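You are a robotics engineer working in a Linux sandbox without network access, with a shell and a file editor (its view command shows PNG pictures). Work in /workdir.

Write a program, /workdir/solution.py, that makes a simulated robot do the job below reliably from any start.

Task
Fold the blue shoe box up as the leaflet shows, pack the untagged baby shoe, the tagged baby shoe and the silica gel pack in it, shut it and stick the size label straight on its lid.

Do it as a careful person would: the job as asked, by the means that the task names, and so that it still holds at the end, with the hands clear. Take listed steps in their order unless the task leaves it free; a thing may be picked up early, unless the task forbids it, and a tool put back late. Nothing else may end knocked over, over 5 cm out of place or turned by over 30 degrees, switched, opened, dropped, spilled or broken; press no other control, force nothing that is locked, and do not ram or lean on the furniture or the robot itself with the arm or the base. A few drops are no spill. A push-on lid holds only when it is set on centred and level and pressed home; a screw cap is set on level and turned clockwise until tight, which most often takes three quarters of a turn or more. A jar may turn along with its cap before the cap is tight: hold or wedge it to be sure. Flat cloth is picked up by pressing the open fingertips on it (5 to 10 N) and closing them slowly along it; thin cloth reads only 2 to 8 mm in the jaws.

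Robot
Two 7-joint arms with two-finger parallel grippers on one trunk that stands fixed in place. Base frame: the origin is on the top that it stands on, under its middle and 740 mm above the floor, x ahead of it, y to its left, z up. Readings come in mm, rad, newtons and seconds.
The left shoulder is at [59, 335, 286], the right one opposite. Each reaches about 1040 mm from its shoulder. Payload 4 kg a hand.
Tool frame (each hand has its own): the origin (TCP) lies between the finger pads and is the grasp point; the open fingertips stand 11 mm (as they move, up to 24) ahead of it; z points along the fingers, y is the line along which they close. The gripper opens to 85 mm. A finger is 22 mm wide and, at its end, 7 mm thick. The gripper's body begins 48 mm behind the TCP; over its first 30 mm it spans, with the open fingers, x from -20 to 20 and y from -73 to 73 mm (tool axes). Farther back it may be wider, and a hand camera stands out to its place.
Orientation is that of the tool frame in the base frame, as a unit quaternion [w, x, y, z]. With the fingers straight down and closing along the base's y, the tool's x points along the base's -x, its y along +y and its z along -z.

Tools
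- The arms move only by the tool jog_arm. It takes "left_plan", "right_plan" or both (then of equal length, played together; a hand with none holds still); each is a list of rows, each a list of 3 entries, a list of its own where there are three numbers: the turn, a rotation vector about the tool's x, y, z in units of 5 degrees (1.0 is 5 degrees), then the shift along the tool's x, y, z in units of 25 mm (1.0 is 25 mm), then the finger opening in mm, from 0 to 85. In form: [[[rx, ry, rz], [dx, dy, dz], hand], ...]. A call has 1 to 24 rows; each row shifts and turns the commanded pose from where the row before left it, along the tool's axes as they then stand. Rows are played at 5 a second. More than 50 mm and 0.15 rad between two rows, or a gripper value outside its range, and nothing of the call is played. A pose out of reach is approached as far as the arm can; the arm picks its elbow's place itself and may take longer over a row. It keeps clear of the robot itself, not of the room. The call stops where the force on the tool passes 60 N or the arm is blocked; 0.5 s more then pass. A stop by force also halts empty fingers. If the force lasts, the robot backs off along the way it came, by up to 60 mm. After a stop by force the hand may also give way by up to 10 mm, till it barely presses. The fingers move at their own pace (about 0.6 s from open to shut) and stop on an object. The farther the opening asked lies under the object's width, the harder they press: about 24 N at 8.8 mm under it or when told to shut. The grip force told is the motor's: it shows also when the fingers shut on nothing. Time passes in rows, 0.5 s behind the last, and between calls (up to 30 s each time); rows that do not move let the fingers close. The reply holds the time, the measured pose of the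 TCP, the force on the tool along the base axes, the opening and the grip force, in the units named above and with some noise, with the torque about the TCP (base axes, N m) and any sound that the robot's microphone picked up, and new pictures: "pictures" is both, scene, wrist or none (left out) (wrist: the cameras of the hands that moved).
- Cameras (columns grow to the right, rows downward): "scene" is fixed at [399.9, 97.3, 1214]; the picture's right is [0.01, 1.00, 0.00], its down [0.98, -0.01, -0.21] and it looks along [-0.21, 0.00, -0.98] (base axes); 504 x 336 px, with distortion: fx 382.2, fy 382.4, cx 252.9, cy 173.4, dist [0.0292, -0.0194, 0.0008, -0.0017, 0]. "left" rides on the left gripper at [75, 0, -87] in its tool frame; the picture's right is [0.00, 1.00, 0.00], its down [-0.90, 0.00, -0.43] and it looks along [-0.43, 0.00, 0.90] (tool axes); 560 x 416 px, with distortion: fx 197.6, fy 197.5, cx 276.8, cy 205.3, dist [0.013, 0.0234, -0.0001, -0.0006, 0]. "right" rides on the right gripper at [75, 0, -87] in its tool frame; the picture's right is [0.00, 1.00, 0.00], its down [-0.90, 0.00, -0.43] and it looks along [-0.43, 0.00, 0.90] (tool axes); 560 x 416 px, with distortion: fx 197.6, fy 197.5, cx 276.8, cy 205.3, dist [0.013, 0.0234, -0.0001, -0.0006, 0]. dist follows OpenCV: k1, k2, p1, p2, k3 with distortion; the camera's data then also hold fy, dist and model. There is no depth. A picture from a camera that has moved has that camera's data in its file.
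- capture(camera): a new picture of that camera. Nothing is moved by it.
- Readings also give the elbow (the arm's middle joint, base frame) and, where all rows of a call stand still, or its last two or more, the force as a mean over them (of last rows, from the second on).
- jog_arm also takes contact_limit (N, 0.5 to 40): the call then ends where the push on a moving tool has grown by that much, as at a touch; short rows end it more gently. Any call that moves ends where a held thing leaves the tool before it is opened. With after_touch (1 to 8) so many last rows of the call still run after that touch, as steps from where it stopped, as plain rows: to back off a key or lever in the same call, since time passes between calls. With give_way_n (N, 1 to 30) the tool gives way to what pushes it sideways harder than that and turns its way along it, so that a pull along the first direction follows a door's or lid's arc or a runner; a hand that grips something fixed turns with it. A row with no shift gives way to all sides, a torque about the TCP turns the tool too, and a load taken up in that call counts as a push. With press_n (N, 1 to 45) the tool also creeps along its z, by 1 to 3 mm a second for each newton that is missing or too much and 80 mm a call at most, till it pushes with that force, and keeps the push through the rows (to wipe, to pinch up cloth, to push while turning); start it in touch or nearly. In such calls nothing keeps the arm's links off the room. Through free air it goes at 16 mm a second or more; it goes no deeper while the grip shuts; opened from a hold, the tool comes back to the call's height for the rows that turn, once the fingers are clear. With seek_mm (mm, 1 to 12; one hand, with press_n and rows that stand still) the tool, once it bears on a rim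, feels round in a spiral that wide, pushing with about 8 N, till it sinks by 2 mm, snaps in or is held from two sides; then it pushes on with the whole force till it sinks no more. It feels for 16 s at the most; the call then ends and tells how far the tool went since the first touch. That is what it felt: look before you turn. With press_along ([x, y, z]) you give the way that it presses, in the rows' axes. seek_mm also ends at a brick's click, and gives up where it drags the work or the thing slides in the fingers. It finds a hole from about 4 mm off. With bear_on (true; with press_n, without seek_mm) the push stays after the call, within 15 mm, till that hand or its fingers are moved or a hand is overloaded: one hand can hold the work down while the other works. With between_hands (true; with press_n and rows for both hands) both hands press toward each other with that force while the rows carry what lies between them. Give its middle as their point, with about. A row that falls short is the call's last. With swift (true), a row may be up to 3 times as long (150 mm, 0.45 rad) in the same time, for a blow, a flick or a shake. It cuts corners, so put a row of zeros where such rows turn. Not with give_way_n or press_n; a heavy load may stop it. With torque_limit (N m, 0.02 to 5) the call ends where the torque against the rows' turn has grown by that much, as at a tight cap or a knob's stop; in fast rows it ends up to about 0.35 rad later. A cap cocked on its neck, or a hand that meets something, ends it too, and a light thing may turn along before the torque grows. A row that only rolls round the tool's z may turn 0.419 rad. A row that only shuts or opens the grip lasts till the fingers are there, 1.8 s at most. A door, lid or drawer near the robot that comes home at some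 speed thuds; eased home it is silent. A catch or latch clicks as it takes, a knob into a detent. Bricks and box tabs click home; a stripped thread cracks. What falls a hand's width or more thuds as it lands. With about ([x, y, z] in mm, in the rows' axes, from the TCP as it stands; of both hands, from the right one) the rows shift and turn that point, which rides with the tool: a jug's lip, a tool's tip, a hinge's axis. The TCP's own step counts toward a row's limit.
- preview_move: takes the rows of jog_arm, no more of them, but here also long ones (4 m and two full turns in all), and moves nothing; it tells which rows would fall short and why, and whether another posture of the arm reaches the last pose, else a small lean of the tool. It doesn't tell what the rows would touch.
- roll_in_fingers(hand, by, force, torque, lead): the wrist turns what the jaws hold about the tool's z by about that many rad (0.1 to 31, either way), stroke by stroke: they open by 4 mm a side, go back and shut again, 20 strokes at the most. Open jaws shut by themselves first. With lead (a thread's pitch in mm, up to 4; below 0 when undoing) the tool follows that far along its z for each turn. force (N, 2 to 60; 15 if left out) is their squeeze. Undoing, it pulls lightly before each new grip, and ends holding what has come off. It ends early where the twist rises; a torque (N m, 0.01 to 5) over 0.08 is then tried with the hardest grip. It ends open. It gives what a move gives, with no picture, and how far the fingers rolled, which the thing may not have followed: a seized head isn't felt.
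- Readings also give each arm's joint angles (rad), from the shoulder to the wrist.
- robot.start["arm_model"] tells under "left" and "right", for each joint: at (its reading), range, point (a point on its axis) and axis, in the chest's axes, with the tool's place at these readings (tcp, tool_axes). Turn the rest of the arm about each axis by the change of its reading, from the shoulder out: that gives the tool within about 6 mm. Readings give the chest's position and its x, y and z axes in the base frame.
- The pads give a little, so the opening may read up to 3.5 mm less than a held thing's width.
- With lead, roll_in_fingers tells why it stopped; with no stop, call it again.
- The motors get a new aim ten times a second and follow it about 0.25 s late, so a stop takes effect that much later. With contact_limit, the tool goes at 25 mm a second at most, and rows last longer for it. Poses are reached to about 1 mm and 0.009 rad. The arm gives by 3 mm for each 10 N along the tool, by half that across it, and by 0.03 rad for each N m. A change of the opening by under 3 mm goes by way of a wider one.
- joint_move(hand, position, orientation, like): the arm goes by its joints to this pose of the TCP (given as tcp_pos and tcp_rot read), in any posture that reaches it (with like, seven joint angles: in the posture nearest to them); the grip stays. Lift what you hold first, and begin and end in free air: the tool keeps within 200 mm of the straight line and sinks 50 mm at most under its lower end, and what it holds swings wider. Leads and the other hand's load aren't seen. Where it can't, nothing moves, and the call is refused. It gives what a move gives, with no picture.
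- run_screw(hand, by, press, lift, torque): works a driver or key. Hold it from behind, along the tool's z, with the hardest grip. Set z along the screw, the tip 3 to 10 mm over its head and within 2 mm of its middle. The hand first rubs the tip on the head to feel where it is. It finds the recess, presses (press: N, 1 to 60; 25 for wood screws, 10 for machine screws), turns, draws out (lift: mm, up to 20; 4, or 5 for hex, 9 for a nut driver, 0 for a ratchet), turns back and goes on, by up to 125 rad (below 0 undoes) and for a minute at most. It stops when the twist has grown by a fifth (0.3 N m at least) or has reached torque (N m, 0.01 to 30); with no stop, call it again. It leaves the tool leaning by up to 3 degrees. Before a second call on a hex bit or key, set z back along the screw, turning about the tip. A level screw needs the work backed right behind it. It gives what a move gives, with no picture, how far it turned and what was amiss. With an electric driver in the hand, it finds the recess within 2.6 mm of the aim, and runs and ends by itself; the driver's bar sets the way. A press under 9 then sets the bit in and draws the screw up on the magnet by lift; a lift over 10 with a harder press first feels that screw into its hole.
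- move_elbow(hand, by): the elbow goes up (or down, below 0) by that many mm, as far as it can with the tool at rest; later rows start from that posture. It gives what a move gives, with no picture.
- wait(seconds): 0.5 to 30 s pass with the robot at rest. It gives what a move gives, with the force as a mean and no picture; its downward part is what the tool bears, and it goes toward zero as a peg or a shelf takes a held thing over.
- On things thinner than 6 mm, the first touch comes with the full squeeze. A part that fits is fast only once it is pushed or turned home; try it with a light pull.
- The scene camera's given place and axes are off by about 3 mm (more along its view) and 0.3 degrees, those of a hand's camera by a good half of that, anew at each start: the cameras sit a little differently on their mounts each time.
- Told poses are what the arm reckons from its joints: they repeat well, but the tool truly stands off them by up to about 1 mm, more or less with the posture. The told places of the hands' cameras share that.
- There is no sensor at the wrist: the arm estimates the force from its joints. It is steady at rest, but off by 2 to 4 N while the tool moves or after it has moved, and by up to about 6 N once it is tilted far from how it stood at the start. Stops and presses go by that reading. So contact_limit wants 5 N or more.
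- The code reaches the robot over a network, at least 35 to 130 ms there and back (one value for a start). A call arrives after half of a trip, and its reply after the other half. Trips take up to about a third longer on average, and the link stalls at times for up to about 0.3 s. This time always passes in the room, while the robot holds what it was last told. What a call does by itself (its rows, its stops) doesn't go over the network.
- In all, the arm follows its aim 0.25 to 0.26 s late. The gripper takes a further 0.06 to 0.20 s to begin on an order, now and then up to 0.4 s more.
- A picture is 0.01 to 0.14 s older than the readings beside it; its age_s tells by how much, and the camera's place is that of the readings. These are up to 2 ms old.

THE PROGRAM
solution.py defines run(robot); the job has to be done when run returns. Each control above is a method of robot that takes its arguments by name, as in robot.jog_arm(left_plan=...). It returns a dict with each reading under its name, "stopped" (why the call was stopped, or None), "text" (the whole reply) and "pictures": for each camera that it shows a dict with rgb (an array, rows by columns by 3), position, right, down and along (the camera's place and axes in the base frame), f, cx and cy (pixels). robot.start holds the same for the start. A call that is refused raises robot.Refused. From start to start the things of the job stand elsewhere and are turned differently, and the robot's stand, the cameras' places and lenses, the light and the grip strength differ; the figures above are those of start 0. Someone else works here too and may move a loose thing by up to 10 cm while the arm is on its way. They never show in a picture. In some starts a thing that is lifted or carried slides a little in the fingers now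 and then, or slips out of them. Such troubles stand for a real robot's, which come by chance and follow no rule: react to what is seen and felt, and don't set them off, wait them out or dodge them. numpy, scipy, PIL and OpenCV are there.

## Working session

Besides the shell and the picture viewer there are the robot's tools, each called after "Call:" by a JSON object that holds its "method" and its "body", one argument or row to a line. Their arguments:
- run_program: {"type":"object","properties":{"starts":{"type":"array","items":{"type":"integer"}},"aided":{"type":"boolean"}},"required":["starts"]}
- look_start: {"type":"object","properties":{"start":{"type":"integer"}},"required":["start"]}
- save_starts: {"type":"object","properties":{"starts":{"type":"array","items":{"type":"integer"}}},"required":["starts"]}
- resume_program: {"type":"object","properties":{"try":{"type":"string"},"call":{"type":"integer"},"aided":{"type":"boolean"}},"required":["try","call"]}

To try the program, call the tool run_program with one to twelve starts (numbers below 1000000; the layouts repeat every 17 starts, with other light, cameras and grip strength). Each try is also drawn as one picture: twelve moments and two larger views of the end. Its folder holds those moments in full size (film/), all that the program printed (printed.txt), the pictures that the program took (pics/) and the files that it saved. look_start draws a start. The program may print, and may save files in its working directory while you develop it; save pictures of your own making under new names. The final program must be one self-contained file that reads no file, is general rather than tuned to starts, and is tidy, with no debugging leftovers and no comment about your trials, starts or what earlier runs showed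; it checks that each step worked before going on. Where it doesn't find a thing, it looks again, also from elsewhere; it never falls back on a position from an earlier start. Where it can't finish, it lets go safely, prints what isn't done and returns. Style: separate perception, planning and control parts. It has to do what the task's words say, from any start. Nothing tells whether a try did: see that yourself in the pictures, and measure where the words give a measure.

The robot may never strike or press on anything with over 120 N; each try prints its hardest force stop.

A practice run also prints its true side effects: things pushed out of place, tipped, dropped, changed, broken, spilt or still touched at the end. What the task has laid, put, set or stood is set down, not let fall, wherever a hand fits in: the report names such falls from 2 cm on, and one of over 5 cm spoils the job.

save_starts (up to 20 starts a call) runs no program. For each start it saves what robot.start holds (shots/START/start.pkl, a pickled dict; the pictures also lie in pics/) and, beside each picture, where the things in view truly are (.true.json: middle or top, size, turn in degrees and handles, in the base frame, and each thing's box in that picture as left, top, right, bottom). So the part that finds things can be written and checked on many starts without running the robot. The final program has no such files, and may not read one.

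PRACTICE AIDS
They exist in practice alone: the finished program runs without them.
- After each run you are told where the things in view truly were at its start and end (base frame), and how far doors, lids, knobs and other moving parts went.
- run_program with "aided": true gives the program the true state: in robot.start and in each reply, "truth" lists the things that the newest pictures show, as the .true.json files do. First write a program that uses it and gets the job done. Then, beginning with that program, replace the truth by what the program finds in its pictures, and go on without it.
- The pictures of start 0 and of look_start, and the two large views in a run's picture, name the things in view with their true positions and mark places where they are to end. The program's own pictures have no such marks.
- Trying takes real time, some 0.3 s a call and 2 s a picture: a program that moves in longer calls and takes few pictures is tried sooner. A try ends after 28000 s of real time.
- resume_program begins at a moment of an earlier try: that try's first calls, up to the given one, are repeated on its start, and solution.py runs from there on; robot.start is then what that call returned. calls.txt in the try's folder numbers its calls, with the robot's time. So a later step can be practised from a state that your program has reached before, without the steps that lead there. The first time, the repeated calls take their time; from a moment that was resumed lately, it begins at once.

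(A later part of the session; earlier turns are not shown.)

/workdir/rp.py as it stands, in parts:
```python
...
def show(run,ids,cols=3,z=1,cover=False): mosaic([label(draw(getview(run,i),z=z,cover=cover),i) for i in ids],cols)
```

```bash
cd /workdir; cat dev/addon.py; cat rp.py
```

```text
# ---------------- development only ----------------
import pickle, time, traceback, base64, zlib
np.set_printoptions(precision=1, suppress=True, linewidth=220)
class D:
    log=None; T={}; seen=[]; n=0; pics=0; looks=[]; cell=None; t=0
def LOG(*a): print(*a, file=D.log, flush=True)
TN={UNTAGGED:'untagged baby shoe',TAGGED:'tagged baby shoe',GEL:'silica gel pack',LABEL:'size label'}
TF=lambda t:Frame(t['centre'][0],t['centre'][1],t['yaw'])
def ERR(F,T,per=360): return vec(*T.local(F.origin)[:2],(F.yaw-T.yaw+per/2)%per-per/2)
def AB(k): return k if isinstance(k,str) else ('r' if k[1]>0 else 'l')+''.join(w[0] for w in k[0].split())
def true_angles():
    a={}
    for k in D.seen:
        t=D.T[k]
        if 'now' in t and k.startswith('blue shoe box '):
            w=k[14:].split(); s={'left':-1,'right':1}.get(w[0]); r=' '.join(w[1:] if s else w)
            name={'outer wall':'outer','inner wall':'inner','wall top':'top','front wall':'front','back wall':'back'}.get(r,r)
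            name='wing' if 'wing' in name or 'dust' in name or (s and 'flap' in name) else 'flap' if 'flap' in name else name
            a[(name,s) if s else name]=t['now']
    return a
class Proxy:
    def __init__(s,r): s.r=r; s.start=r.start; s.Refused=r.Refused; s.note(r.start)
    def note(s,r):
        if r.get('truth'):
            D.seen=list({*(D.seen if s.__dict__.get('last')=='capture' else []),*(t['name'] for t in r['truth'])})
            for t in r['truth']: D.T[t['name']]=t
    def __getattr__(s,name):
        def call(**k):
            D.n+=1; r=getattr(s.r,name)(**k); s.note(r); s.last=name; D.t=r.get('time_s',D.t)
            if name=='capture': D.pics+=1
            extra=[l for l in r['text'].split('\n') if not l.startswith(('left_','right_','chest','time_s','left joints','right joints','stops so far'))]
            if extra and name!='capture': LOG('   !',D.n,extra)
            return r
        return call
def wrapm(cls,name):
    def deco(f):
        old=getattr(cls,name); setattr(cls,name,lambda self,*a,**k:f(old,self,*a,**k))
    return deco
@wrapm(Arms,'play')
def _(old,s,paths,*a,**k):
    who=[f for f in traceback.extract_stack() if f.name not in ('_','<lambda>','play','move','work','hold','travel','approach','travel_alone','both')][-1]
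    trav=any(f.name=='travel' for f in traceback.extract_stack())
    for h,path in paths.items():
        m=reach_margin(h,*stacked(path)); r=np.abs(arm_posture(h,*stacked(path))[2])
        if m.min()<-3 or r.max()>172: LOG('  TIGHT',who.name,'travel'*trav,h,'reach %.0f at %d/%d'%(m.min(),m.argmin(),len(m)),path[m.argmin()].p.round(),vec(*arm_posture(h,path[m.argmin()].p,path[m.argmin()].R)).round(),'roll %.0f at %d'%(r.max(),r.argmax()))
    try: return old(s,paths,*a,**k)
    finally:
        B=spin(D.cell.box.yaw if D.cell.box else 0)
        LOG(' %d t%.0f %s%s %d'%(D.n,D.t,who.name,'>' if trav else '',max(map(len,paths.values()))),*['%s %s'%(h[0],s.told[h].p.round()) +' r%.0f'%s.roll(h) if trav else '%s e%s F%s w%.1f r%.0f'%(h[0],s.lag(h)@B,(s.force(h)@B).round(),s.width(h),s.roll(h)) for h in paths])
@wrapm(Eyes,'view')
def _(old,s,camera,picture=None):
    v=old(s,camera,picture); c=D.cell
    D.looks.append(dict(camera=camera,index=D.pics if picture is None else 0,call=D.n,cover=[np.float32(p) for p in robot_shape(s.arms,camera)],cast=s.casts.get(camera,0),mounts=dict(s.mounts),
        box=c.box and tuple(c.box),folds=dict(c.folds),things={k:tuple(f) for k,f in c.things.items()},packed={k:tuple(f) for k,f in c.packed.items()},truth=copy.deepcopy(D.T),angles=true_angles(),way=tuple(s.arms.measured(camera,s.arms.width(camera))) if camera in HANDS else None))
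    return v
_fit=fit
def fit(*a,**k):
    D.fit=_fit(*a,**k); return D.fit
@wrapm(Cell,'look_at_box')
def _(old,s,doubts={},cameras=HANDS,**kw):
    before=s.box; t=time.process_time(); first=len(D.looks); prior=dict(s.folds)
    try: d=old(s,doubts,cameras,**kw)
    except Trouble:
        if not ASSIST: raise
        d={**{k:0 for k in CREASE_PLAY},**s.folds}; LOG('  LOST')
    D.looks[first].update(doubts=doubts,count=len(D.looks)-first,prior=prior)
    T=D.T.get('blue shoe box'); A=true_angles(); e=ERR(s.box,TF(T)) if T else vec(0,0,0)
    LOG('  LOOK#%d %s moved%s err%s%s q%.2f n%d %.1fs'%(first,who(),ERR(s.box,before),e,'' if 'blue shoe box' in D.seen else '(old)',D.fit.quality,D.fit.support,time.process_time()-t),
        *['%s%s=%.0f/%s'%(AB(k),'?'*(k in doubts),v,'%.0f'%A[k] if k in A else '-') for k,v in d.items() if k in doubts or abs(v)>8 or abs(A.get(k,0))>8], 'tilt%s'%T['tilt'] if T and T['tilt'] else '')
    if ASSIST and T:
        if 'blue shoe box' in D.seen and (norm(e[:2])>3 or abs(e[2])>2): s.box=TF(T); LOG('  ASSIST frame')
        for k in doubts:
            if k in A and abs(A[k]-d[k])>12: d[k]=s.folds[k]=A[k]; LOG('  ASSIST',AB(k))
    return d
def who(): return [f for f in traceback.extract_stack() if f.name not in ('_','<lambda>','who')][-1].name
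@wrapm(Cell,'recognise')
def _(old,s,name,views,near):
    ok=old(s,name,views,near); T=D.T.get(TN[name])
    LOG('  SEE#%d'%(len(D.looks)-1),name,ok,ok and (vec(*s.things[name]),T and ERR(s.things[name],TF(T),180 if name==GEL else 360)),T and (T['centre'],T['yaw'],T['tilt']))
    return ok
@wrapm(Cell,'let_go')
def _(old,s,*a):
    import sys; LOG('  TROUBLE',repr(sys.exc_info()[1]),[f.name for f in traceback.extract_tb(sys.exc_info()[2])][1:])
    s.eyes.views((*HANDS,'scene')); LOG('  state#%d'%(len(D.looks)-3),{AB(k):round(v) for k,v in true_angles().items() if abs(v)>4})
    if not RETRY: raise KeyboardInterrupt
    return old(s,*a)
def logged(name):
    old=globals()[name]
    def f(*a,**k):
        t=time.process_time(); r=old(*a,**k); LOG('  PLAN',name,FMT[name](r),'%.0fs'%(time.process_time()-t)); return r
    globals()[name]=f
FMT={'choose_place':lambda r:(r[0].side,r[1] and vec(*r[1][-1])),'choose_packing':str,'choose_labelling':str,'pusher':lambda r:(r[0],r[1]['press'][-1].p)}
for _n in FMT: logged(_n)
def state(job):
    c=job.cell
    return dict(n=D.n,told={h:tuple(w) for h,w in c.arms.told.items()},casts=c.eyes.casts,mounts=c.eyes.mounts,box=c.box and tuple(c.box),folds=c.folds,things={k:tuple(f) for k,f in c.things.items()},packed={k:tuple(f) for k,f in c.packed.items()},
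        table=c.table and (c.table.edges,[np.uint8(np.minimum(g,250)) for g in c.table.gaps]),job={k:v for k,v in job.__dict__.items() if k not in('robot','cell')},T=D.T)
def restore(job,d):
    c=job.cell; D.n=d['n']; D.T=d['T']; c.arms.told={h:Way(*w) for h,w in d['told'].items()}; c.eyes.casts.update(d['casts']); c.eyes.mounts.update(d['mounts'])
    c.box=d['box'] and Frame(*d['box']); c.folds=d['folds']; c.things={k:Frame(*f) for k,f in d['things'].items()}; job.__dict__.update(d['job']); c.packed={k:Frame(*f) for k,f in d['packed'].items()}
    if d['table']: c.table=TableMap.__new__(TableMap); c.table.edges=d['table'][0]; c.table.gaps=[g*1. for g in d['table'][1]]
def run(robot):
    D.log=open('log.txt','w'); robot=Proxy(robot); job=Job(robot); D.cell=job.cell; steps=job.steps()
    if STATE: restore(job,pickle.loads(zlib.decompress(base64.b64decode(STATE))))
    try:
        for i,(name,step) in list(enumerate(steps))[FIRST:LAST+1]:
            open('state%d.z'%i,'wb').write(zlib.compress(pickle.dumps(state(job)))); LOG('== %d %s call %d t%.0f'%(i,name,D.n,D.t))
            try: step()
            except (Trouble,robot.Refused) as e:
                print('stopped in',i,name,repr(e)); job.cell.let_go(); return
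            T=D.T.get('blue shoe box')
            if T and i==0: LOG('  blank',ERR(job.cell.box,TF(T)),vec(*job.cell.eyes.casts.values())*100)
            if T and i>5: LOG('  INBOX',*['%s %s z%s tilt%s'%(n[:5],ERR(TF(D.T[t]),TF(T)),D.T[t]['foot_top_z'],D.T[t]['tilt']) for n,t in TN.items() if t in D.T and norm(ERR(TF(D.T[t]),TF(T))[:2])<150])
        open('state%d.z'%(LAST+1),'wb').write(zlib.compress(pickle.dumps(state(job)))); LOG('== END call %d t%.0f'%(D.n,D.t)); print('end')
    except KeyboardInterrupt: print('stopped',i,name)
    except Exception: LOG(traceback.format_exc()); print('crash',i,traceback.format_exc()[-300:])
    finally: open('looks.z','wb').write(zlib.compress(pickle.dumps(D.looks)))
from ptest import *
import zlib,functools
exec(open('/workdir/p/d2_cell.py').read())
@functools.lru_cache(8)
def looks(run): return pickle.loads(zlib.decompress(open(f'/workdir/runs/{run}/looks.z','rb').read()))
def getview(run,i,final=False):
    L=looks(run); d=L[i]; files=sorted(glob.glob(f'/workdir/runs/{run}/pics/*.png'),key=lambda f:int(os.path.basename(f).split('_')[0])); n0=sum('/000_' in f for f in files)
    f=f"/workdir/runs/{run}/pics/000_{d['camera']}.png" if d['index']==0 else files[n0+d['index']-1]
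    assert f.endswith(d['camera']+'.png'),(f,d['camera'])
    c=tools.load(f); e=[x for x in L if x['camera']==d['camera']][-1] if final else d
    v=View(d['camera'],c,e['cast'],dict(e['mounts']),[p*1. for p in d['cover']]); v.d=d
    v.rgb=cv2.undistort(c['rgb'],np.array([[c['f'],0,c['cx']],[0,c['fy'],c['cy']],[0,0,1]]),c['dist']); return v
def cls(v,c):
    w=copy.copy(v); w.rgb=np.uint8(np.clip(v.colour[c]*100+128+40*np.sign(v.colour[c]),0,255))[...,None].repeat(3,2); return w
def err(F,T,per=360): return vec(*T.local(F.origin)[:2],(F.yaw-T.yaw+per/2)%per-per/2).round(1)
def label(im,t): cv2.putText(im,str(t),(5,18),0,.6,(255,255,0),2); return im
def show(run,ids,cols=3,z=1,cover=False): mosaic([label(draw(getview(run,i),z=z,cover=cover),i) for i in ids],cols)
```

```bash
cd /workdir; cat p/b1_views.py
```

```text
# ======================================================================================
# Perception: pictures and model fitting
# ======================================================================================

CARD_WARMTH = -0.35                         # log(red / blue) of the card where white reads 0
NEAR = 15                                   # nothing nearer to a camera than this is drawn


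def brick(x, y, z):
    """The corners of the block between these three pairs of limits."""
    return vec(*itertools.product(x, y, z))


def capsule(one, two, radius):
    ball = vec(*(corner for corner in itertools.product((-1, 0, 1), repeat=3) if any(corner)))
    ball *= radius / norm(ball)[:, None]
    return np.vstack([one + ball, two + ball])


def hand_shape(way):
    """Convex pieces that cover a gripper."""
    half, tip = way.width / 2, fingertip(way.width)
    pieces = [brick((-38, 38), (-38, 38), (-130, -72)), brick((-18, 18), (-30, 30), (-75, -54))]
    for s in (1, -1):
        pieces += [brick((-12.5, 12.5), (s * (half - 1), s * (half + 9)), (tip - 42, tip + 1)),
                   np.vstack([brick((-15, 15), (s * half, s * (half + 16)), (tip - 32, tip - 32)),
                              brick((-20, 20), (s * (half - 3), s * (half + 28)), (tip - 52, tip - 60)),
                              brick((-20, 20), (s * 4, s * 46), (-78, -78))])]
    return [piece @ way.R.T + way.p for piece in pieces]


def robot_shape(arms, camera):
    """Convex pieces that cover the robot as it stands, for this camera."""
    pieces = [capsule(*rod) for rod in STAND_RODS]
    pieces += [capsule(vec(0, 0, 0), vec(0, 0, 100), 45), brick((-100, 62), (-25, 25), (90, 108))]
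    for hand in HANDS:
        way, elbow = arms.measured(hand, np.clip(arms.width(hand), 0, 85)), vec(*arms.reading[hand + '_elbow'])
        wrist = way.drawn_back(WRIST_TO_TCP).p
        pieces += hand_shape(way) + [capsule(wrist, elbow, 68), capsule(elbow, SHOULDER[hand], 72)]
        if hand != camera:
            pieces += [capsule(way.drawn_back(135).p, wrist, 56)]
            pieces += [block @ way.R.T + way.p for block in (brick((-64, 112), (-26, 26), (-128, -72)),
                                                             brick((20, 88), (-52, 52), (-185, -125)))]
    return pieces


class View:
    """An undistorted picture, its colour classes, and the pixels that the robot does not cover."""

    def __init__(self, camera, picture, cast, mounts, cover):
        self.camera, self.mounts = camera, mounts
        self.position = vec(*picture['position'])
        self.axes = vec(picture['right'], picture['down'], picture['along'])
        self.focal, self.centre = vec(picture['f'], picture['fy']), vec(picture['cx'], picture['cy'])
        lens = np.array([[self.focal[0], 0, self.centre[0]], [0, self.focal[1], self.centre[1]], [0, 0, 1]])
        rgb = cv2.undistort(np.float32(picture['rgb']) + 4, lens, vec(*picture['dist']))
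        self.size = rgb.shape[:2]
        self.open = ndimage.binary_erosion(rgb.min(2) > 3.9, iterations=2) & ~self.paint(cover)
        red, green, blue = np.log(np.maximum(cv2.GaussianBlur(rgb, (0, 0), 0.7), 4)).transpose(2, 0, 1)
        self.warmth, self.light, self.plain = red - blue, (red + green + blue) / 3, green - (red + blue) / 2 < 0.12
        self.colour = self.classes(cast)

    def classes(self, cast):
        """For each colour a picture that is positive inside its class and negative outside."""
        warmth = self.warmth - cast
        wood = (warmth > 0.34) & (warmth < 0.74) & (self.light > 3.4) & self.plain
        table = wood & self.open
        table_warmth, table_light = np.median([warmth[table], self.light[table]], 1) if table.sum() > 500 else (0.5, 4.6)
        light = self.light - table_light
        pale = np.minimum(table_warmth - 0.2 - warmth, warmth + 0.2) / 0.15
        orange, dark = (warmth - table_warmth - 0.22) / 0.3, np.minimum((-0.4 - light) / 0.6, (0.65 - warmth) / 0.2)
        shoe = np.max([orange + 0.2, np.minimum(pale, (warmth + 0.12) / 0.15), (-1.1 - light) / 0.5], 0)
        return {'wood': np.float32(wood) - 0.5, 'orange': orange, 'dark': dark,
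                'card': np.minimum((-0.17 - warmth) / 0.25, np.where(self.plain, 2 * (light + 0.8), -0.5)),
                'shoe': ndimage.grey_closing(shoe, 5), 'pale': ndimage.grey_closing(pale, 5),
                'white': np.minimum(np.minimum(0.25 - warmth, warmth + 0.2) / 0.15, (light - 0.05) / 0.3),
                'grey': np.minimum(np.minimum(0.2 - warmth, warmth + 0.25) / 0.15, (0.05 - light) / 0.3)}

    def without(self, pieces):
        """The same view with these pieces covered too."""
        view = copy.copy(self)
        view.open = self.open & ~self.paint(pieces)
        return view

    def local(self, points, mount=None):
        """Points in the camera's frame; a mount is a small shift (mm) and turn (degrees) of the camera."""
        mount = self.mounts.get(self.camera, np.zeros(6)) if mount is None else mount
        points = (points - self.position) @ self.axes.T - mount[:3]
        return points + np.cross(points, np.radians(mount[3:]))

    def pixels(self, local):
        return np.where(local[..., 2:] >= NEAR - 1, local[..., :2] / np.maximum(local[..., 2:], 1), 1e3) \
            * self.focal + self.centre

    def project(self, points, mount=None):
        return self.pixels(self.local(points, mount))

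    def paint(self, pieces):
        """The pixels that these convex pieces cover."""
        image = np.zeros(self.size, np.uint8)
        ends = np.cumsum([len(piece) for piece in pieces])
        for local in np.split(self.local(np.vstack(pieces)), ends[:-1]) if pieces else ():
            if local[:, 2].min() < NEAR:
                ahead, behind = local[local[:, 2] > NEAR], local[local[:, 2] <= NEAR][:, None]
                cuts = ahead + (behind - ahead) * (NEAR - ahead[:, 2:]) / (behind - ahead)[..., 2:]
                local = np.vstack([ahead, cuts.reshape(-1, 3)])
            if len(local):
                cv2.fillConvexPoly(image, cv2.convexHull(np.int32(self.pixels(local) * 8)), 1, shift=3)
        return image > 0

    def sample(self, image, pixels):
        return ndimage.map_coordinates(np.float32(image), [pixels[..., 1], pixels[..., 0]], order=1)

    def sees(self, pixels):
        return self.sample(self.open, pixels) > 0.99

    def agreement(self, pieces, colour):
        """The number of pixels of this colour that the pieces cover, less those of other colours."""
        return np.clip(self.colour[colour][self.paint(pieces) & self.open] * 4, -1, 1).sum()

    def share(self, points, colour):
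        """Which share of these points has the colour, or None if they are hidden."""
        pixels = self.project(points)
        seen = self.sees(pixels)
        return (self.sample(self.colour[colour], pixels[seen]) > 0).mean() if seen.mean() > 0.6 else None

    def outline(self, pieces, colour, reach):
        """Probe the outline of the pieces for the colour's edge, up to `reach` pixels to either side.

        Each probe lies between two corners. Returns their numbers, the share of the way between them,
        the outline's normal, the pixel of the edge, and whether an edge was found.
        """
        probes, first = [np.zeros((0, 5))], 0
        for piece in pieces:
            local = self.local(piece)
            if local[:, 2].min() > NEAR:
                corners = self.pixels(local)
                hull = cv2.convexHull(np.float32(corners), returnPoints=False)[:, 0]
                for a, b in zip(hull, np.roll(hull, -1)):
                    along = corners[b] - corners[a]
                    count = min(80, round(norm(along) / 3))
                    probes += [[first + a, first + b, (i + 0.5) / count, along[1] / norm(along),
                                -along[0] / norm(along)] for i in range(count)]
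            first += len(piece)
        probes = np.vstack(probes)
        a, b, share, normal = probes[:, 0].astype(int), probes[:, 1].astype(int), probes[:, 2:3], probes[:, 3:]
        corners = np.vstack(pieces)
        middle = self.project(corners[a] * (1 - share) + corners[b] * share)
        keep = (self.sample(self.paint(pieces), middle + 2.5 * normal) < 0.01) \
            & self.sees(middle - 3 * normal) & self.sees(middle + 3 * normal)
        a, b, share, normal, middle = a[keep], b[keep], share[keep], normal[keep], middle[keep]

        steps = np.arange(-reach - 2, reach + 2.1, 0.5)
        profile = self.sample(np.clip(self.colour[colour], -1.5, 1.5), middle[:, None] + normal[:, None] * steps[:, None])
        inside, outside, offsets = profile[:, :-8], profile[:, 8:], steps[4:-4]
        drop = np.where((inside > 0) & (outside < 0), inside - outside, 0) / (1 + (offsets / reach) ** 2)
        best = drop.argmax(1)
        window = best[:, None] + np.arange(9)
        slope = np.maximum(-np.diff(np.take_along_axis(profile, window, 1)), 1e-6) ** 2
        offset = (slope * (steps[window[:, 1:]] - 0.25)).sum(1) / slope.sum(1)
        return a, b, share, normal, middle + normal * offset[:, None], drop.max(1) > 0.2


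class Eyes:
    """Takes pictures, and keeps what has been learnt of each camera: its colour cast and how it is mounted."""

    def __init__(self, arms):
        self.arms, self.casts, self.mounts = arms, {}, {}

    def view(self, camera, picture=None):
        picture = picture or self.arms.picture(camera)
        return View(camera, picture, self.casts.get(camera, 0), self.mounts, robot_shape(self.arms, camera))

    def views(self, cameras):
        return [self.view(camera) for camera in cameras]

    def balance(self, views):
        """Take each camera's colour cast from the commonest blue in its views, which is the card's."""
        for camera in {view.camera for view in views}:
            blues = np.concatenate([view.warmth[view.open & view.plain & (view.warmth < -0.15) & (view.light > 4.7)]
                                    for view in views if view.camera == camera])
            if len(blues) > 1000:
                counts, warmths = np.histogram(blues, np.arange(-0.7, -0.14, 0.01))
                self.casts[camera] = warmths[ndimage.gaussian_filter1d(counts * 1., 1.5).argmax()] + 0.005 - CARD_WARMTH
        for view in views:
            view.colour = view.classes(self.casts.get(view.camera, 0))


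class Model(NamedTuple):
    """How a thing looks: `parts(details)` lists (colour, convex pieces) in the thing's own frame."""
    parts: object
    details: dict = {}                      # name: (expected value, spread)

    def placed(self, frame, details=None):
        details = details or {name: value for name, (value, _) in self.details.items()}
        turn, origin = spin(frame.yaw).T, frame.origin
        return [(colour, [piece @ turn + origin for piece in pieces]) for colour, pieces in self.parts(details)]


class Fit(NamedTuple):
    frame: Frame
    details: dict
    quality: float                          # the share of the visible outline that lies on an edge
    support: int                            # the number of probes that do


def align(views, model, seeds, step):
    """A few frames near the seeds at which the model covers most pixels of its colours, the best first."""
    parts = model.placed(BASE)

    def score(frame):
        turn = spin(frame.yaw).T
        return sum(view.agreement([piece @ turn + frame.origin for piece in pieces], colour)
                   for colour, pieces in parts for view in views)

    radius = max(norm(piece[:, :2]).max() for piece in parts[0][1])
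    best = [(score(seed), seed) for seed in seeds]
    for size, kept in zip(step / 2 ** np.arange(3), (4, 3, 3)):
        moves = np.vstack([np.eye(3), -np.eye(3)]) * (size, size, math.degrees(1.5 * size / radius))
        ranked, best = sorted(best, reverse=True), []
        for entry in ranked:
            if len(best) < kept and all(abs(wrap(entry[1].yaw - frame.yaw)) > 20 or norm(entry[1].origin - frame.origin) > 4 * step
                                        for _, frame in best):
                best.append(entry)
        for i in range(len(best)):
            for _ in range(8):
                top = max((score(frame), frame) for frame in (Frame(*(best[i][1] + move)) for move in moves))
                if top[0] <= best[i][0]:
                    break
                best[i] = top
    return [frame for _, frame in sorted(best, reverse=True)]


def fit(views, model, frame, calibrate=(), slack=30):
    """Move the model until its outlines lie on the pictures' edges; also corrects the named cameras' mounts."""
    names, mounts = list(model.details), views[0].mounts
    unknowns = [*zip(frame, (slack, slack, slack / 2)), *model.details.values(),
                *[(0, spread) for spread in (1.5, 1.5, 1.5, 0.17, 0.17, 0.17)] * len(calibrate),
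                (0, 0.4)]                   # last: how far blur moves all edges outward, in pixels
    expected, spread = vec(*unknowns).T
    state = expected.copy()

    def unpack(state):
        details = dict(zip(names, state[3:]))
        return model.placed(Frame(*state[:3]), details), dict(zip(calibrate, state[3 + len(names):-1].reshape(-1, 6)))

    def misses(state, probes):
        parts, trial = unpack(state)
        corners = [np.vstack(pieces) for _, pieces in parts]
        return state[-1] + np.concatenate([
            ((view.project(corners[i][a] * (1 - share) + corners[i][b] * share, trial.get(view.camera)) - edge)
             * normal).sum(1) for view, i, (a, b, share, normal, edge, _) in probes])

    for reach, tolerance in ((8, 3), (5, 2), (3, 1.2), (3, 1.2)):
        probes = [(view, i, view.outline(pieces, colour, reach))
                  for i, (colour, pieces) in enumerate(unpack(state)[0]) for view in views]
        found = np.concatenate([probe[5] for _, _, probe in probes])
        miss = misses(state, probes)
        slopes = np.column_stack([misses(state + nudge, probes) - miss for nudge in np.eye(len(state)) * 0.01]) / 0.01
        change = np.zeros(len(state))
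        for _ in range(5):
            weight = found / (1 + ((miss + slopes @ change) / tolerance) ** 2) / 1.5 ** 2
            change = np.linalg.solve((slopes.T * weight) @ slopes + np.diag(spread ** -2.),
                                     (expected - state) / spread ** 2 - slopes.T @ (weight * miss))
        state += change
        mounts.update(unpack(state)[1])
    good = found & (np.abs(miss + slopes @ change) < 1.6)
    return Fit(Frame(state[0], state[1], wrap(state[2])), dict(zip(names, state[3:])),
               good.sum() / max(len(good), 1), good.sum())


CELL = 6
GRID_X, GRID_Y = np.arange(-300, 1000, CELL), np.arange(-1000, 1000, CELL)


def from_above(views, colour, height):
    """For each cell of a level plane: in how many views it is seen, and in how many it has the colour."""
    points = np.stack(np.broadcast_arrays(GRID_X[:, None], GRID_Y, float(height)), -1)
    seen, coloured = np.zeros((2, *points.shape[:2]))
    for view in views:
        pixels = view.project(points)
        visible = view.sees(pixels)
        seen += visible
        coloured += visible & (view.sample(view.colour[colour], pixels) > 0)
    return seen, coloured


def patches(views, colour, height, areas, gap=1):
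    """The middles of the colour's patches at this height whose area (mm2) lies between the two."""
    seen, coloured = from_above(views, colour, height)
    labels, count = ndimage.label(ndimage.binary_fill_holes(ndimage.binary_closing(coloured > 0.45 * seen, np.ones((gap, gap)))))
    cells = [np.nonzero(labels == label) for label in np.nonzero(np.bincount(labels.ravel()) * CELL ** 2 > areas[0])[0][1:]]
    return [vec(GRID_X[i].mean(), GRID_Y[j].mean()) for i, j in sorted(cells, key=lambda cell: -len(cell[0]))
            if len(i) * CELL ** 2 < areas[1]]
```

```bash
cd /workdir; cat p/b2_things.py; cat ptest.py; head -40 runs/057_start9/log.txt | cut -c1-200
```

```text
# ======================================================================================
# Perception: the things of the job
# ======================================================================================

def box_model(folds, loose=None):
    """The box with these crease angles; `loose` tells how far some of them may be off."""
    def parts(details):
        angles = {**folds, **details}
        under, over = panel_outlines(angles, 0), panel_outlines(angles, CARD)
        return [('card', [np.vstack([under[name], over[name]]) for name in PANELS])]

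    return Model(parts, {name: (folds.get(name, 0), spread) for name, spread in (loose or {}).items()})


def mirrored(*points):
    return vec(*((s * x, y, z) for x, y, z in points for s in (1, -1)))


SHOE_FRONT = mirrored((6, 67, 4), (15, 64, 5), (22, 57, 4), (27, 44, 3), (28, 26, 2), (25, 3, 4), (9, 56, 29), (21, 46, 25),
                      (24, 14, 39), (25, 0, 41), (14, 15, 49))
SHOE_BACK = mirrored((25, 9, 3), (23, -31, 2), (21, -49, 2), (10, -59, 4), (18, -3, 50), (20, -13, 48), (20, -38, 45),
                     (15, -49, 51), (8, -54, 54))
SHOE_OPENING = mirrored((7, -9, 56), (13, -15, 51), (14, -31, 44), (12, -43, 49), (6, -48, 54))
SHOE_LEATHER = mirrored((0, 55, 29), (10, 50, 30), (20, 35, 28), (22, 20, 32), (10, 4, 50), (20, 4, 42), (22, -20, 35))
SHOE_TAG = vec(*itertools.product((-12, -6, 0, 6, 12), (12, 16, 34, 39), (52,)))


def thing_model(name, level=0):
    """A shoe, the gel pack or the label on its feeder, standing at this level."""
    if name == GEL:
        parts = [('pale', [np.vstack([brick((-20, 20), (-12, 12), (2, 23)), brick((-17, 17), (-15, 15), (2, 23))])])]
    elif name == LABEL:
        parts = [('white', [brick((-51, 51), (-46, 46), (LABEL_HEIGHT,))]),
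                 ('grey', [brick((-57, 57), (46, 95), (LABEL_HEIGHT,))])]
    else:
        parts = [('shoe', [SHOE_FRONT, SHOE_BACK]), ('dark', [SHOE_OPENING])]
    return Model(lambda _: [(colour, [piece + (0, 0, level) for piece in pieces]) for colour, pieces in parts])


def mean_share(views, points, colour):
    """Which share of these points has the colour; one half where no view shows them."""
    shares = [share for share in (view.share(points, colour) for view in views) if share is not None]
    return np.mean(shares) if shares else 0.5


def locate(views, model, seeds, step):
    """The model's best fit near any of these frames."""
    return max((fit(views, model, frame, slack=12) for frame in align(views, model, seeds, step)),
               key=lambda found: found.quality * found.support)


def turned_round(places, step, turn=360):
    return [Frame(x, y, yaw) for x, y in places for yaw in range(0, turn, step)]


def find_blank(views):
    fits = [locate(views, box_model({}), [seed.frame(Frame(0, -55, 0)) for seed in turned_round([middle], 15)], 24)
            for middle in patches(views, 'card', CARD, (25000, 200000), 3)[:2]]
    return max((found for found in fits if found.quality > 0.45), key=lambda found: found.support, default=None)


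def score_thing(name, found, views):
    """How surely, from 0 to 1, a fit is this thing."""
    if name == GEL:
        ring = vec(*((36 * cos(angle), 32 * sin(angle), 0) for angle in range(0, 360, 15)))
        free = max(view.share(found.frame.place(ring), 'pale') is not None
                   and 1 - view.share(found.frame.place(ring), 'pale') for view in views)
        return found.quality * min(1, found.support / 25) * min(1, free / 0.6)
    if name == LABEL:
        feeder_top = vec(*itertools.product(range(-45, 46, 15), (58, 70, 82), (LABEL_HEIGHT,)))
        return min(1, found.quality / 0.8) * min(1, found.support / 40) * mean_share(views, found.frame.place(feeder_top), 'grey')
    tag = mean_share(views, found.frame.place(SHOE_TAG), 'white')
    leather = mean_share(views, found.frame.place(SHOE_LEATHER), 'orange')
    return min(1, found.quality / 0.8) * min(1, found.support / 40) * min(1, 0.2 + leather / 0.15) \
        * np.interp(tag, (0.15, 0.75), (0.4, 1) if name == TAGGED else (1, 0.25))


def find_thing(name, views, hints=()):
    """Fits that may be this thing, with their scores, the likeliest first. Hints are frames worth trying."""
    if name == GEL:
        seeds, step = [turned_round([middle], 30, 180) for middle in patches(views, 'white', 20, (300, 4000), 2)[:8]], 6
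    elif name == LABEL:
        seeds, step = [turned_round([middle], 15) for middle in patches(views, 'white', LABEL_HEIGHT, (2500, 16000))[:5]], 12
    else:
        shifts = list(itertools.product((-30, 0, 30), repeat=2))
        seeds, step = [turned_round(middle + vec(*shifts), 30) for middle in patches(views, 'orange', 30, (400, 24000), 3)[:4]], 10
    fits = [locate(views, thing_model(name), group, step) for group in seeds + [[hint] for hint in hints]]
    return sorted(((found, score_thing(name, found, views)) for found in fits), key=lambda entry: -entry[1] * entry[0].quality ** 0.1)


def likeliest_fold(views, frame, folds, crease, angles):
    """That one of the angles at which the crease makes the box look most like the views."""
    def agreement(angle):
        pieces = box_model({**folds, crease: angle}).placed(frame)[0][1]
        return sum(view.agreement(pieces, 'card') for view in views) - 3 * abs(angle - folds.get(crease, 0))

    return max(angles, key=agreement)


def thing_shape(name, frame):
    """Convex pieces that cover a thing generously."""
    return [frame.place(brick(*zip(-vec(*size) / 2 - 10, vec(*size) / 2 + 10)) + middle) for middle, size in thing_blocks(name)]


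class TableMap:
    """Where the table top is, and what stands on it besides the known things."""
    LAYERS = ((0, 40), (40, 90), (90, 150), (150, 210), (210, 285))

    def __init__(self, views, known):
        views = [view.without(known) for view in views]
        seen, wood = from_above(views, 'wood', 0)
        bare = ndimage.binary_opening(wood > 0.5 * seen, np.ones((5, 5)))
        labels, _ = ndimage.label(ndimage.binary_dilation(bare, iterations=8))
        sizes = np.bincount(labels[bare], minlength=1)
        i, j = np.nonzero(bare & (sizes[np.minimum(labels, len(sizes) - 1)] > 0.2 * sizes.max()))
        if len(i) < 100:
            raise Trouble('the table was not seen')
        self.edges = ConvexHull(np.column_stack([GRID_X[i], GRID_Y[j]])).equations
        cells = np.stack(np.broadcast_arrays(GRID_X[:, None], GRID_Y), -1)
        solid = (seen > 0) & (self.inside(cells) > 15)
        self.gaps = []
        for low, _ in self.LAYERS:
            solid = ndimage.binary_opening(solid & (from_above(views, 'wood', low)[1] == 0), np.ones((7, 7)))
            self.gaps.append(ndimage.distance_transform_edt(~solid) * CELL if solid.any() else np.full(solid.shape, 1e3))

    def inside(self, points):
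        """How far the points lie inside the table's edge."""
        return -(points[..., :2] @ self.edges[:, :2].T + self.edges[:, 2]).max(-1)

    def to_clutter(self, points):
        i, j = (np.clip(np.round((points[:, axis] - grid[0]) / CELL), 0, len(grid) - 1).astype(int)
                for axis, grid in enumerate((GRID_X, GRID_Y)))
        return np.min([np.hypot(gap[i, j], np.maximum(0, points[:, 2] - high))
                       for gap, (_, high) in zip(self.gaps, self.LAYERS)], 0)
import sys,time,json,glob,os; sys.path.insert(0,'/workdir')
import tools; from tools import save
import numpy as np
np.set_printoptions(precision=2,suppress=True,linewidth=200)
src=''.join(open('/workdir/p/'+f).read() for f in sorted(os.listdir('/workdir/p')) if f[0] in 'abc')
exec(src)
from mock import things
def handway(c,w):
    # tool pose from camera data
    Rc=np.array([c['right'],c['down'],c['along']]).T; Tc=np.array([[0,1,0],[-.9026,0,-.4305],[-.4305,0,.9026]]).T
    R=Rc@Tc.T; return Way(c['position']-R@vec(75,0,-87),R,w)
BASES=[capsule(vec(60,s*330,0),vec(60,s*330,330),50) for s in (1,-1)]+[capsule(vec(0,0,0),vec(0,0,100),45),capsule(vec(0,0,100),vec(-125,0,600),25),brick((-100,62),(-25,25),(90,108))]
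def views(files,widths,mounts=None,casts=None):
    mounts={} if mounts is None else mounts; casts={} if casts is None else casts; out=[]
    for f,w in zip(files,widths):
        c=tools.load(f); n=f[:-4].split('_')[-1]
        v=View(n,c,casts.get(n,0),mounts,BASES+(hand_shape(handway(c,w)) if n!='scene' else [])); v.file=f
        v.rgb=cv2.undistort(c['rgb'],np.array([[c['f'],0,c['cx']],[0,c['fy'],c['cy']],[0,0,1]]),c['dist']); out.append(v)
    E=Eyes(None); E.balance(out[:7]); [setattr(v,'colour',v.classes(E.casts.get(v.camera,0))) for v in out]
    return out
def survey(s):
    f=sorted(glob.glob(f'/workdir/runs/055_start{s}/pics/*.png')); return views(f,[85]*7+[50]*4),json.load(open(f'/workdir/runs/055_start{s}/truth.json'))
TF=lambda t:Frame(*t['centre'][:2],t['yaw'])
def draw(v,parts=(),z=2,cover=True,crop=None):
    im=v.rgb.copy()
    if cover: im[~v.open]=im[~v.open]*.5+(0,90,0)
    im=cv2.resize(im,None,fx=z,fy=z,interpolation=cv2.INTER_CUBIC)
    for col,pieces in parts:
        a,b,sh,n,e,f=v.outline(pieces,col,3); C=np.vstack(pieces); m=v.project(C[a]*(1-sh)+C[b]*sh)
        for p,q,k in zip(m,e,f):
            cv2.circle(im,tuple(np.int32((p+.5)*z*8-4)),6,(0,255,0) if k and norm(p-q)<1.6 else (255,0,0),-1,shift=3)
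    if crop is not None:
        c=v.project(vec(*crop[:3])); im=cv2.getRectSubPix(im,(crop[3],crop[3]),tuple(map(float,np.clip((c+.5)*z,0,5000))))
    return im
def mosaic(ims,cols,name='a'):
    H=max(i.shape[0] for i in ims); W=max(i.shape[1] for i in ims)
    ims=[np.pad(i,((0,H-i.shape[0]),(0,W-i.shape[1]),(0,0))) for i in ims]
    while len(ims)%cols: ims.append(ims[0]*0)
    save(name,np.vstack([np.hstack(ims[i:i+cols]) for i in range(0,len(ims),cols)]))
import pickle
_survey=survey
def survey(s):
    V,T=_survey(s)
    if os.path.exists('/workdir/mounts.pkl'): V[0].mounts.update(pickle.load(open('/workdir/mounts.pkl','rb'))[s])
    return V,T
def rect(v,F,xr,yr,z,s,step=20):
    X,Y=np.meshgrid(np.arange(*xr,1/s),np.arange(yr[1],yr[0],-1/s)); uv=v.project(F.place(np.dstack([X,Y,X*0+z]))).astype('f4')
    return tools.grid(cv2.remap(v.rgb,uv[...,0],uv[...,1],cv2.INTER_CUBIC),xr,yr,s,step)
TN={UNTAGGED:'untagged baby shoe',TAGGED:'tagged baby shoe',GEL:'silica gel pack',LABEL:'size label'}
def known_pieces(B,things):
    P=box_model({}).placed(B)[0][1]
    for n,F in things.items():
        P=P+[brick(*zip(-h-12,h+12))@R.T+m for m,R,h in thing_solids(n,F).blocks]
    return P
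def tabledraw(TM,B,th,sc=.25):
    cells=np.stack(np.broadcast_arrays(GRID_X[:,None],GRID_Y),-1); im=np.zeros(cells.shape[:2]+(3,),np.uint8); im[TM.inside(cells)>0]=(120,90,60)
    for k,g in enumerate(TM.gaps): im[g==0]=(130+30*k,130+30*k,255-40*k)
    im=cv2.resize(im,None,fx=CELL*sc,fy=CELL*sc,interpolation=cv2.INTER_NEAREST)
    P=lambda p:np.int32(np.c_[(p[:,1]-GRID_Y[0])*sc,(p[:,0]-GRID_X[0])*sc])
    for Bi,fo,c in B:
        for p in box_model(fo).placed(Bi)[0][1]: cv2.polylines(im,[cv2.convexHull(P(p))],True,c)
    for n,F in th.items():
        for m,R,h in thing_solids(n,F).blocks: cv2.polylines(im,[cv2.convexHull(P(brick(*zip(-h,h))@R.T+m))],True,(255,160,0))
    for p in [(60,330),(60,-330),(0,0)]: cv2.circle(im,tuple(P(vec(p))[0]),int(48*sc),(0,255,0),1)
    return im
def layout(s):
    T=things(s); B=TF(T['blue shoe box']); th={n:TF(T[t]) for n,t in TN.items()}
    TM=TableMap.__new__(TableMap); TM.edges,TM.gaps=pickle.load(open('/workdir/tables.pkl','rb'))[s]
    if s not in (1,14): TM.edges=vec((1,0,-{0:396,11:409}.get(s,450)),(-1,0,-300),(0,1,-850),(0,-1,-850))
    return B,th,TM
def roomof(th,TM): return sum((thing_solids(n,F) for n,F in th.items()),Solids(clutter=TM))
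== 0 find the things call 0 t0
 1 t6 view_from> 24 l [300. 330. 420.] r2 r [ 300. -330.  420.] r4
 5 t8 view_from> 7 l [330. 560. 330.] r-5 r [ 330. -560.  330.] r1
 9 t17 view_box> 18 l [347. -94. 241.] r12 r [ 365. -413.  241.] r14
 12 t27 close_view> 18 r [ 287. -713.  166.] r19 l [330. 560. 330.] r-5
  SEE#11 untagged shoe True (array([ 288.9, -710.7, -172.8]), array([-0.1, -1.3,  0.2])) ([289.0, -712.0, 31.0], -173.0, 0)
 14 t32 close_view> 5 r [ 156. -554.  166.] r24 l [330. 560. 330.] r-5
  SEE#12 tagged shoe False False ([157.0, -555.0, 31.0], -108.0, 0)
 16 t34 close_view> 1 r [ 158. -554.  166.] r23 l [330. 560. 330.] r-5
  SEE#13 tagged shoe False False ([157.0, -555.0, 31.0], -108.0, 0)
 18 t35 close_view> 1 r [ 158. -554.  166.] r23 l [330. 560. 330.] r-5
  SEE#14 tagged shoe False False ([157.0, -555.0, 31.0], -108.0, 0)
 20 t39 view_from> 10 l [300. 330. 420.] r3 r [ 300. -330.  420.] r7
 24 t46 close_view> 10 r [ 154. -553.  166.] r25 l [330. 560. 330.] r-5
  SEE#18 tagged shoe False False ([157.0, -555.0, 31.0], -108.0, 0)
 26 t47 close_view> 1 r [ 158. -554.  166.] r24 l [330. 560. 330.] r-5
  SEE#19 tagged shoe False False ([157.0, -555.0, 31.0], -108.0, 0)
 28 t49 close_view> 1 r [ 158. -554.  166.] r24 l [330. 560. 330.] r-5
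  SEE#20 tagged shoe False False ([157.0, -555.0, 31.0], -108.0, 0)
 30 t51 view_from> 6 l [330. 560. 330.] r-5 r [ 330. -560.  330.] r1
 34 t57 close_view> 6 r [ 154. -553.  166.] r25 l [330. 560. 330.] r-5
  SEE#24 tagged shoe False False ([157.0, -555.0, 31.0], -108.0, 0)
 36 t58 close_view> 1 r [ 158. -554.  166.] r24 l [330. 560. 330.] r-5
  SEE#25 tagged shoe False False ([157.0, -555.0, 31.0], -108.0, 0)
 38 t59 close_view> 1 r [ 158. -554.  166.] r24 l [330. 560. 330.] r-5
  SEE#26 tagged shoe False False ([157.0, -555.0, 31.0], -108.0, 0)
  TIGHT view_from travel left reach 86 at 28/29 [550. 300. 350.] [ 618.   89. -176.] roll 176 at 28
  TIGHT view_from travel right reach 61 at 0/30 [ 170. -557.  172.] [316.  45.  26.] roll 176 at 29
 41 t67 view_from> 30 l [550. 300. 350.] r-173 r [ 550. -300.  350.] r163
  TIGHT close_view travel right reach 49 at 13/14 [ 155. -553.  166.] [304.  43. 156.] roll 175 at 0
 46 t78 close_view> 29 r [ 155. -553.  166.] r156 l [330. 560. 330.] r-6
  SEE#30 tagged shoe True (array([ 156.2, -556.2, -108.7]), array([ 1.4, -0.4, -0.7])) ([157.0, -555.0, 31.0], -108.0, 0)
 48 t88 close_view> 24 r [-330. -403.  166.] r102 l [330. 560. 330.] r-5
  SEE#31 silica gel pack False False ([9.0, -506.0, 13.0], 41.0, 0)
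 50 t92 close_view> 12 r [ -29. -505.  161.] r105 l [330. 560. 330.] r-5
  SEE#32 silica gel pack True (array([   7.7, -505.4, -138.8]), array([-0.6,  1.3,  0.2])) ([9.0, -506.0, 13.0], 41.0, 0)
 52 t104 close_view> 13 l [222. 103. 211.] r-6 r [ 330. -560.  330.] r-0
  SEE#33 size label True (array([186. , 102.3,  56.5]), array([ 0.2,  0.2, -0.5])) ([186.0, 102.0, 75.0], 57.0, 0)
  blank [ 0.8 -0.8  0.3] [ -3.5 -17.5  -8.5]
== 1 put the blank in reach call 53 t104
```

```bash
cd /workdir; python3 -c "
from rp import *
show('057_start16',range(0,12),4,0.8)"
```

```text
(no output)
```

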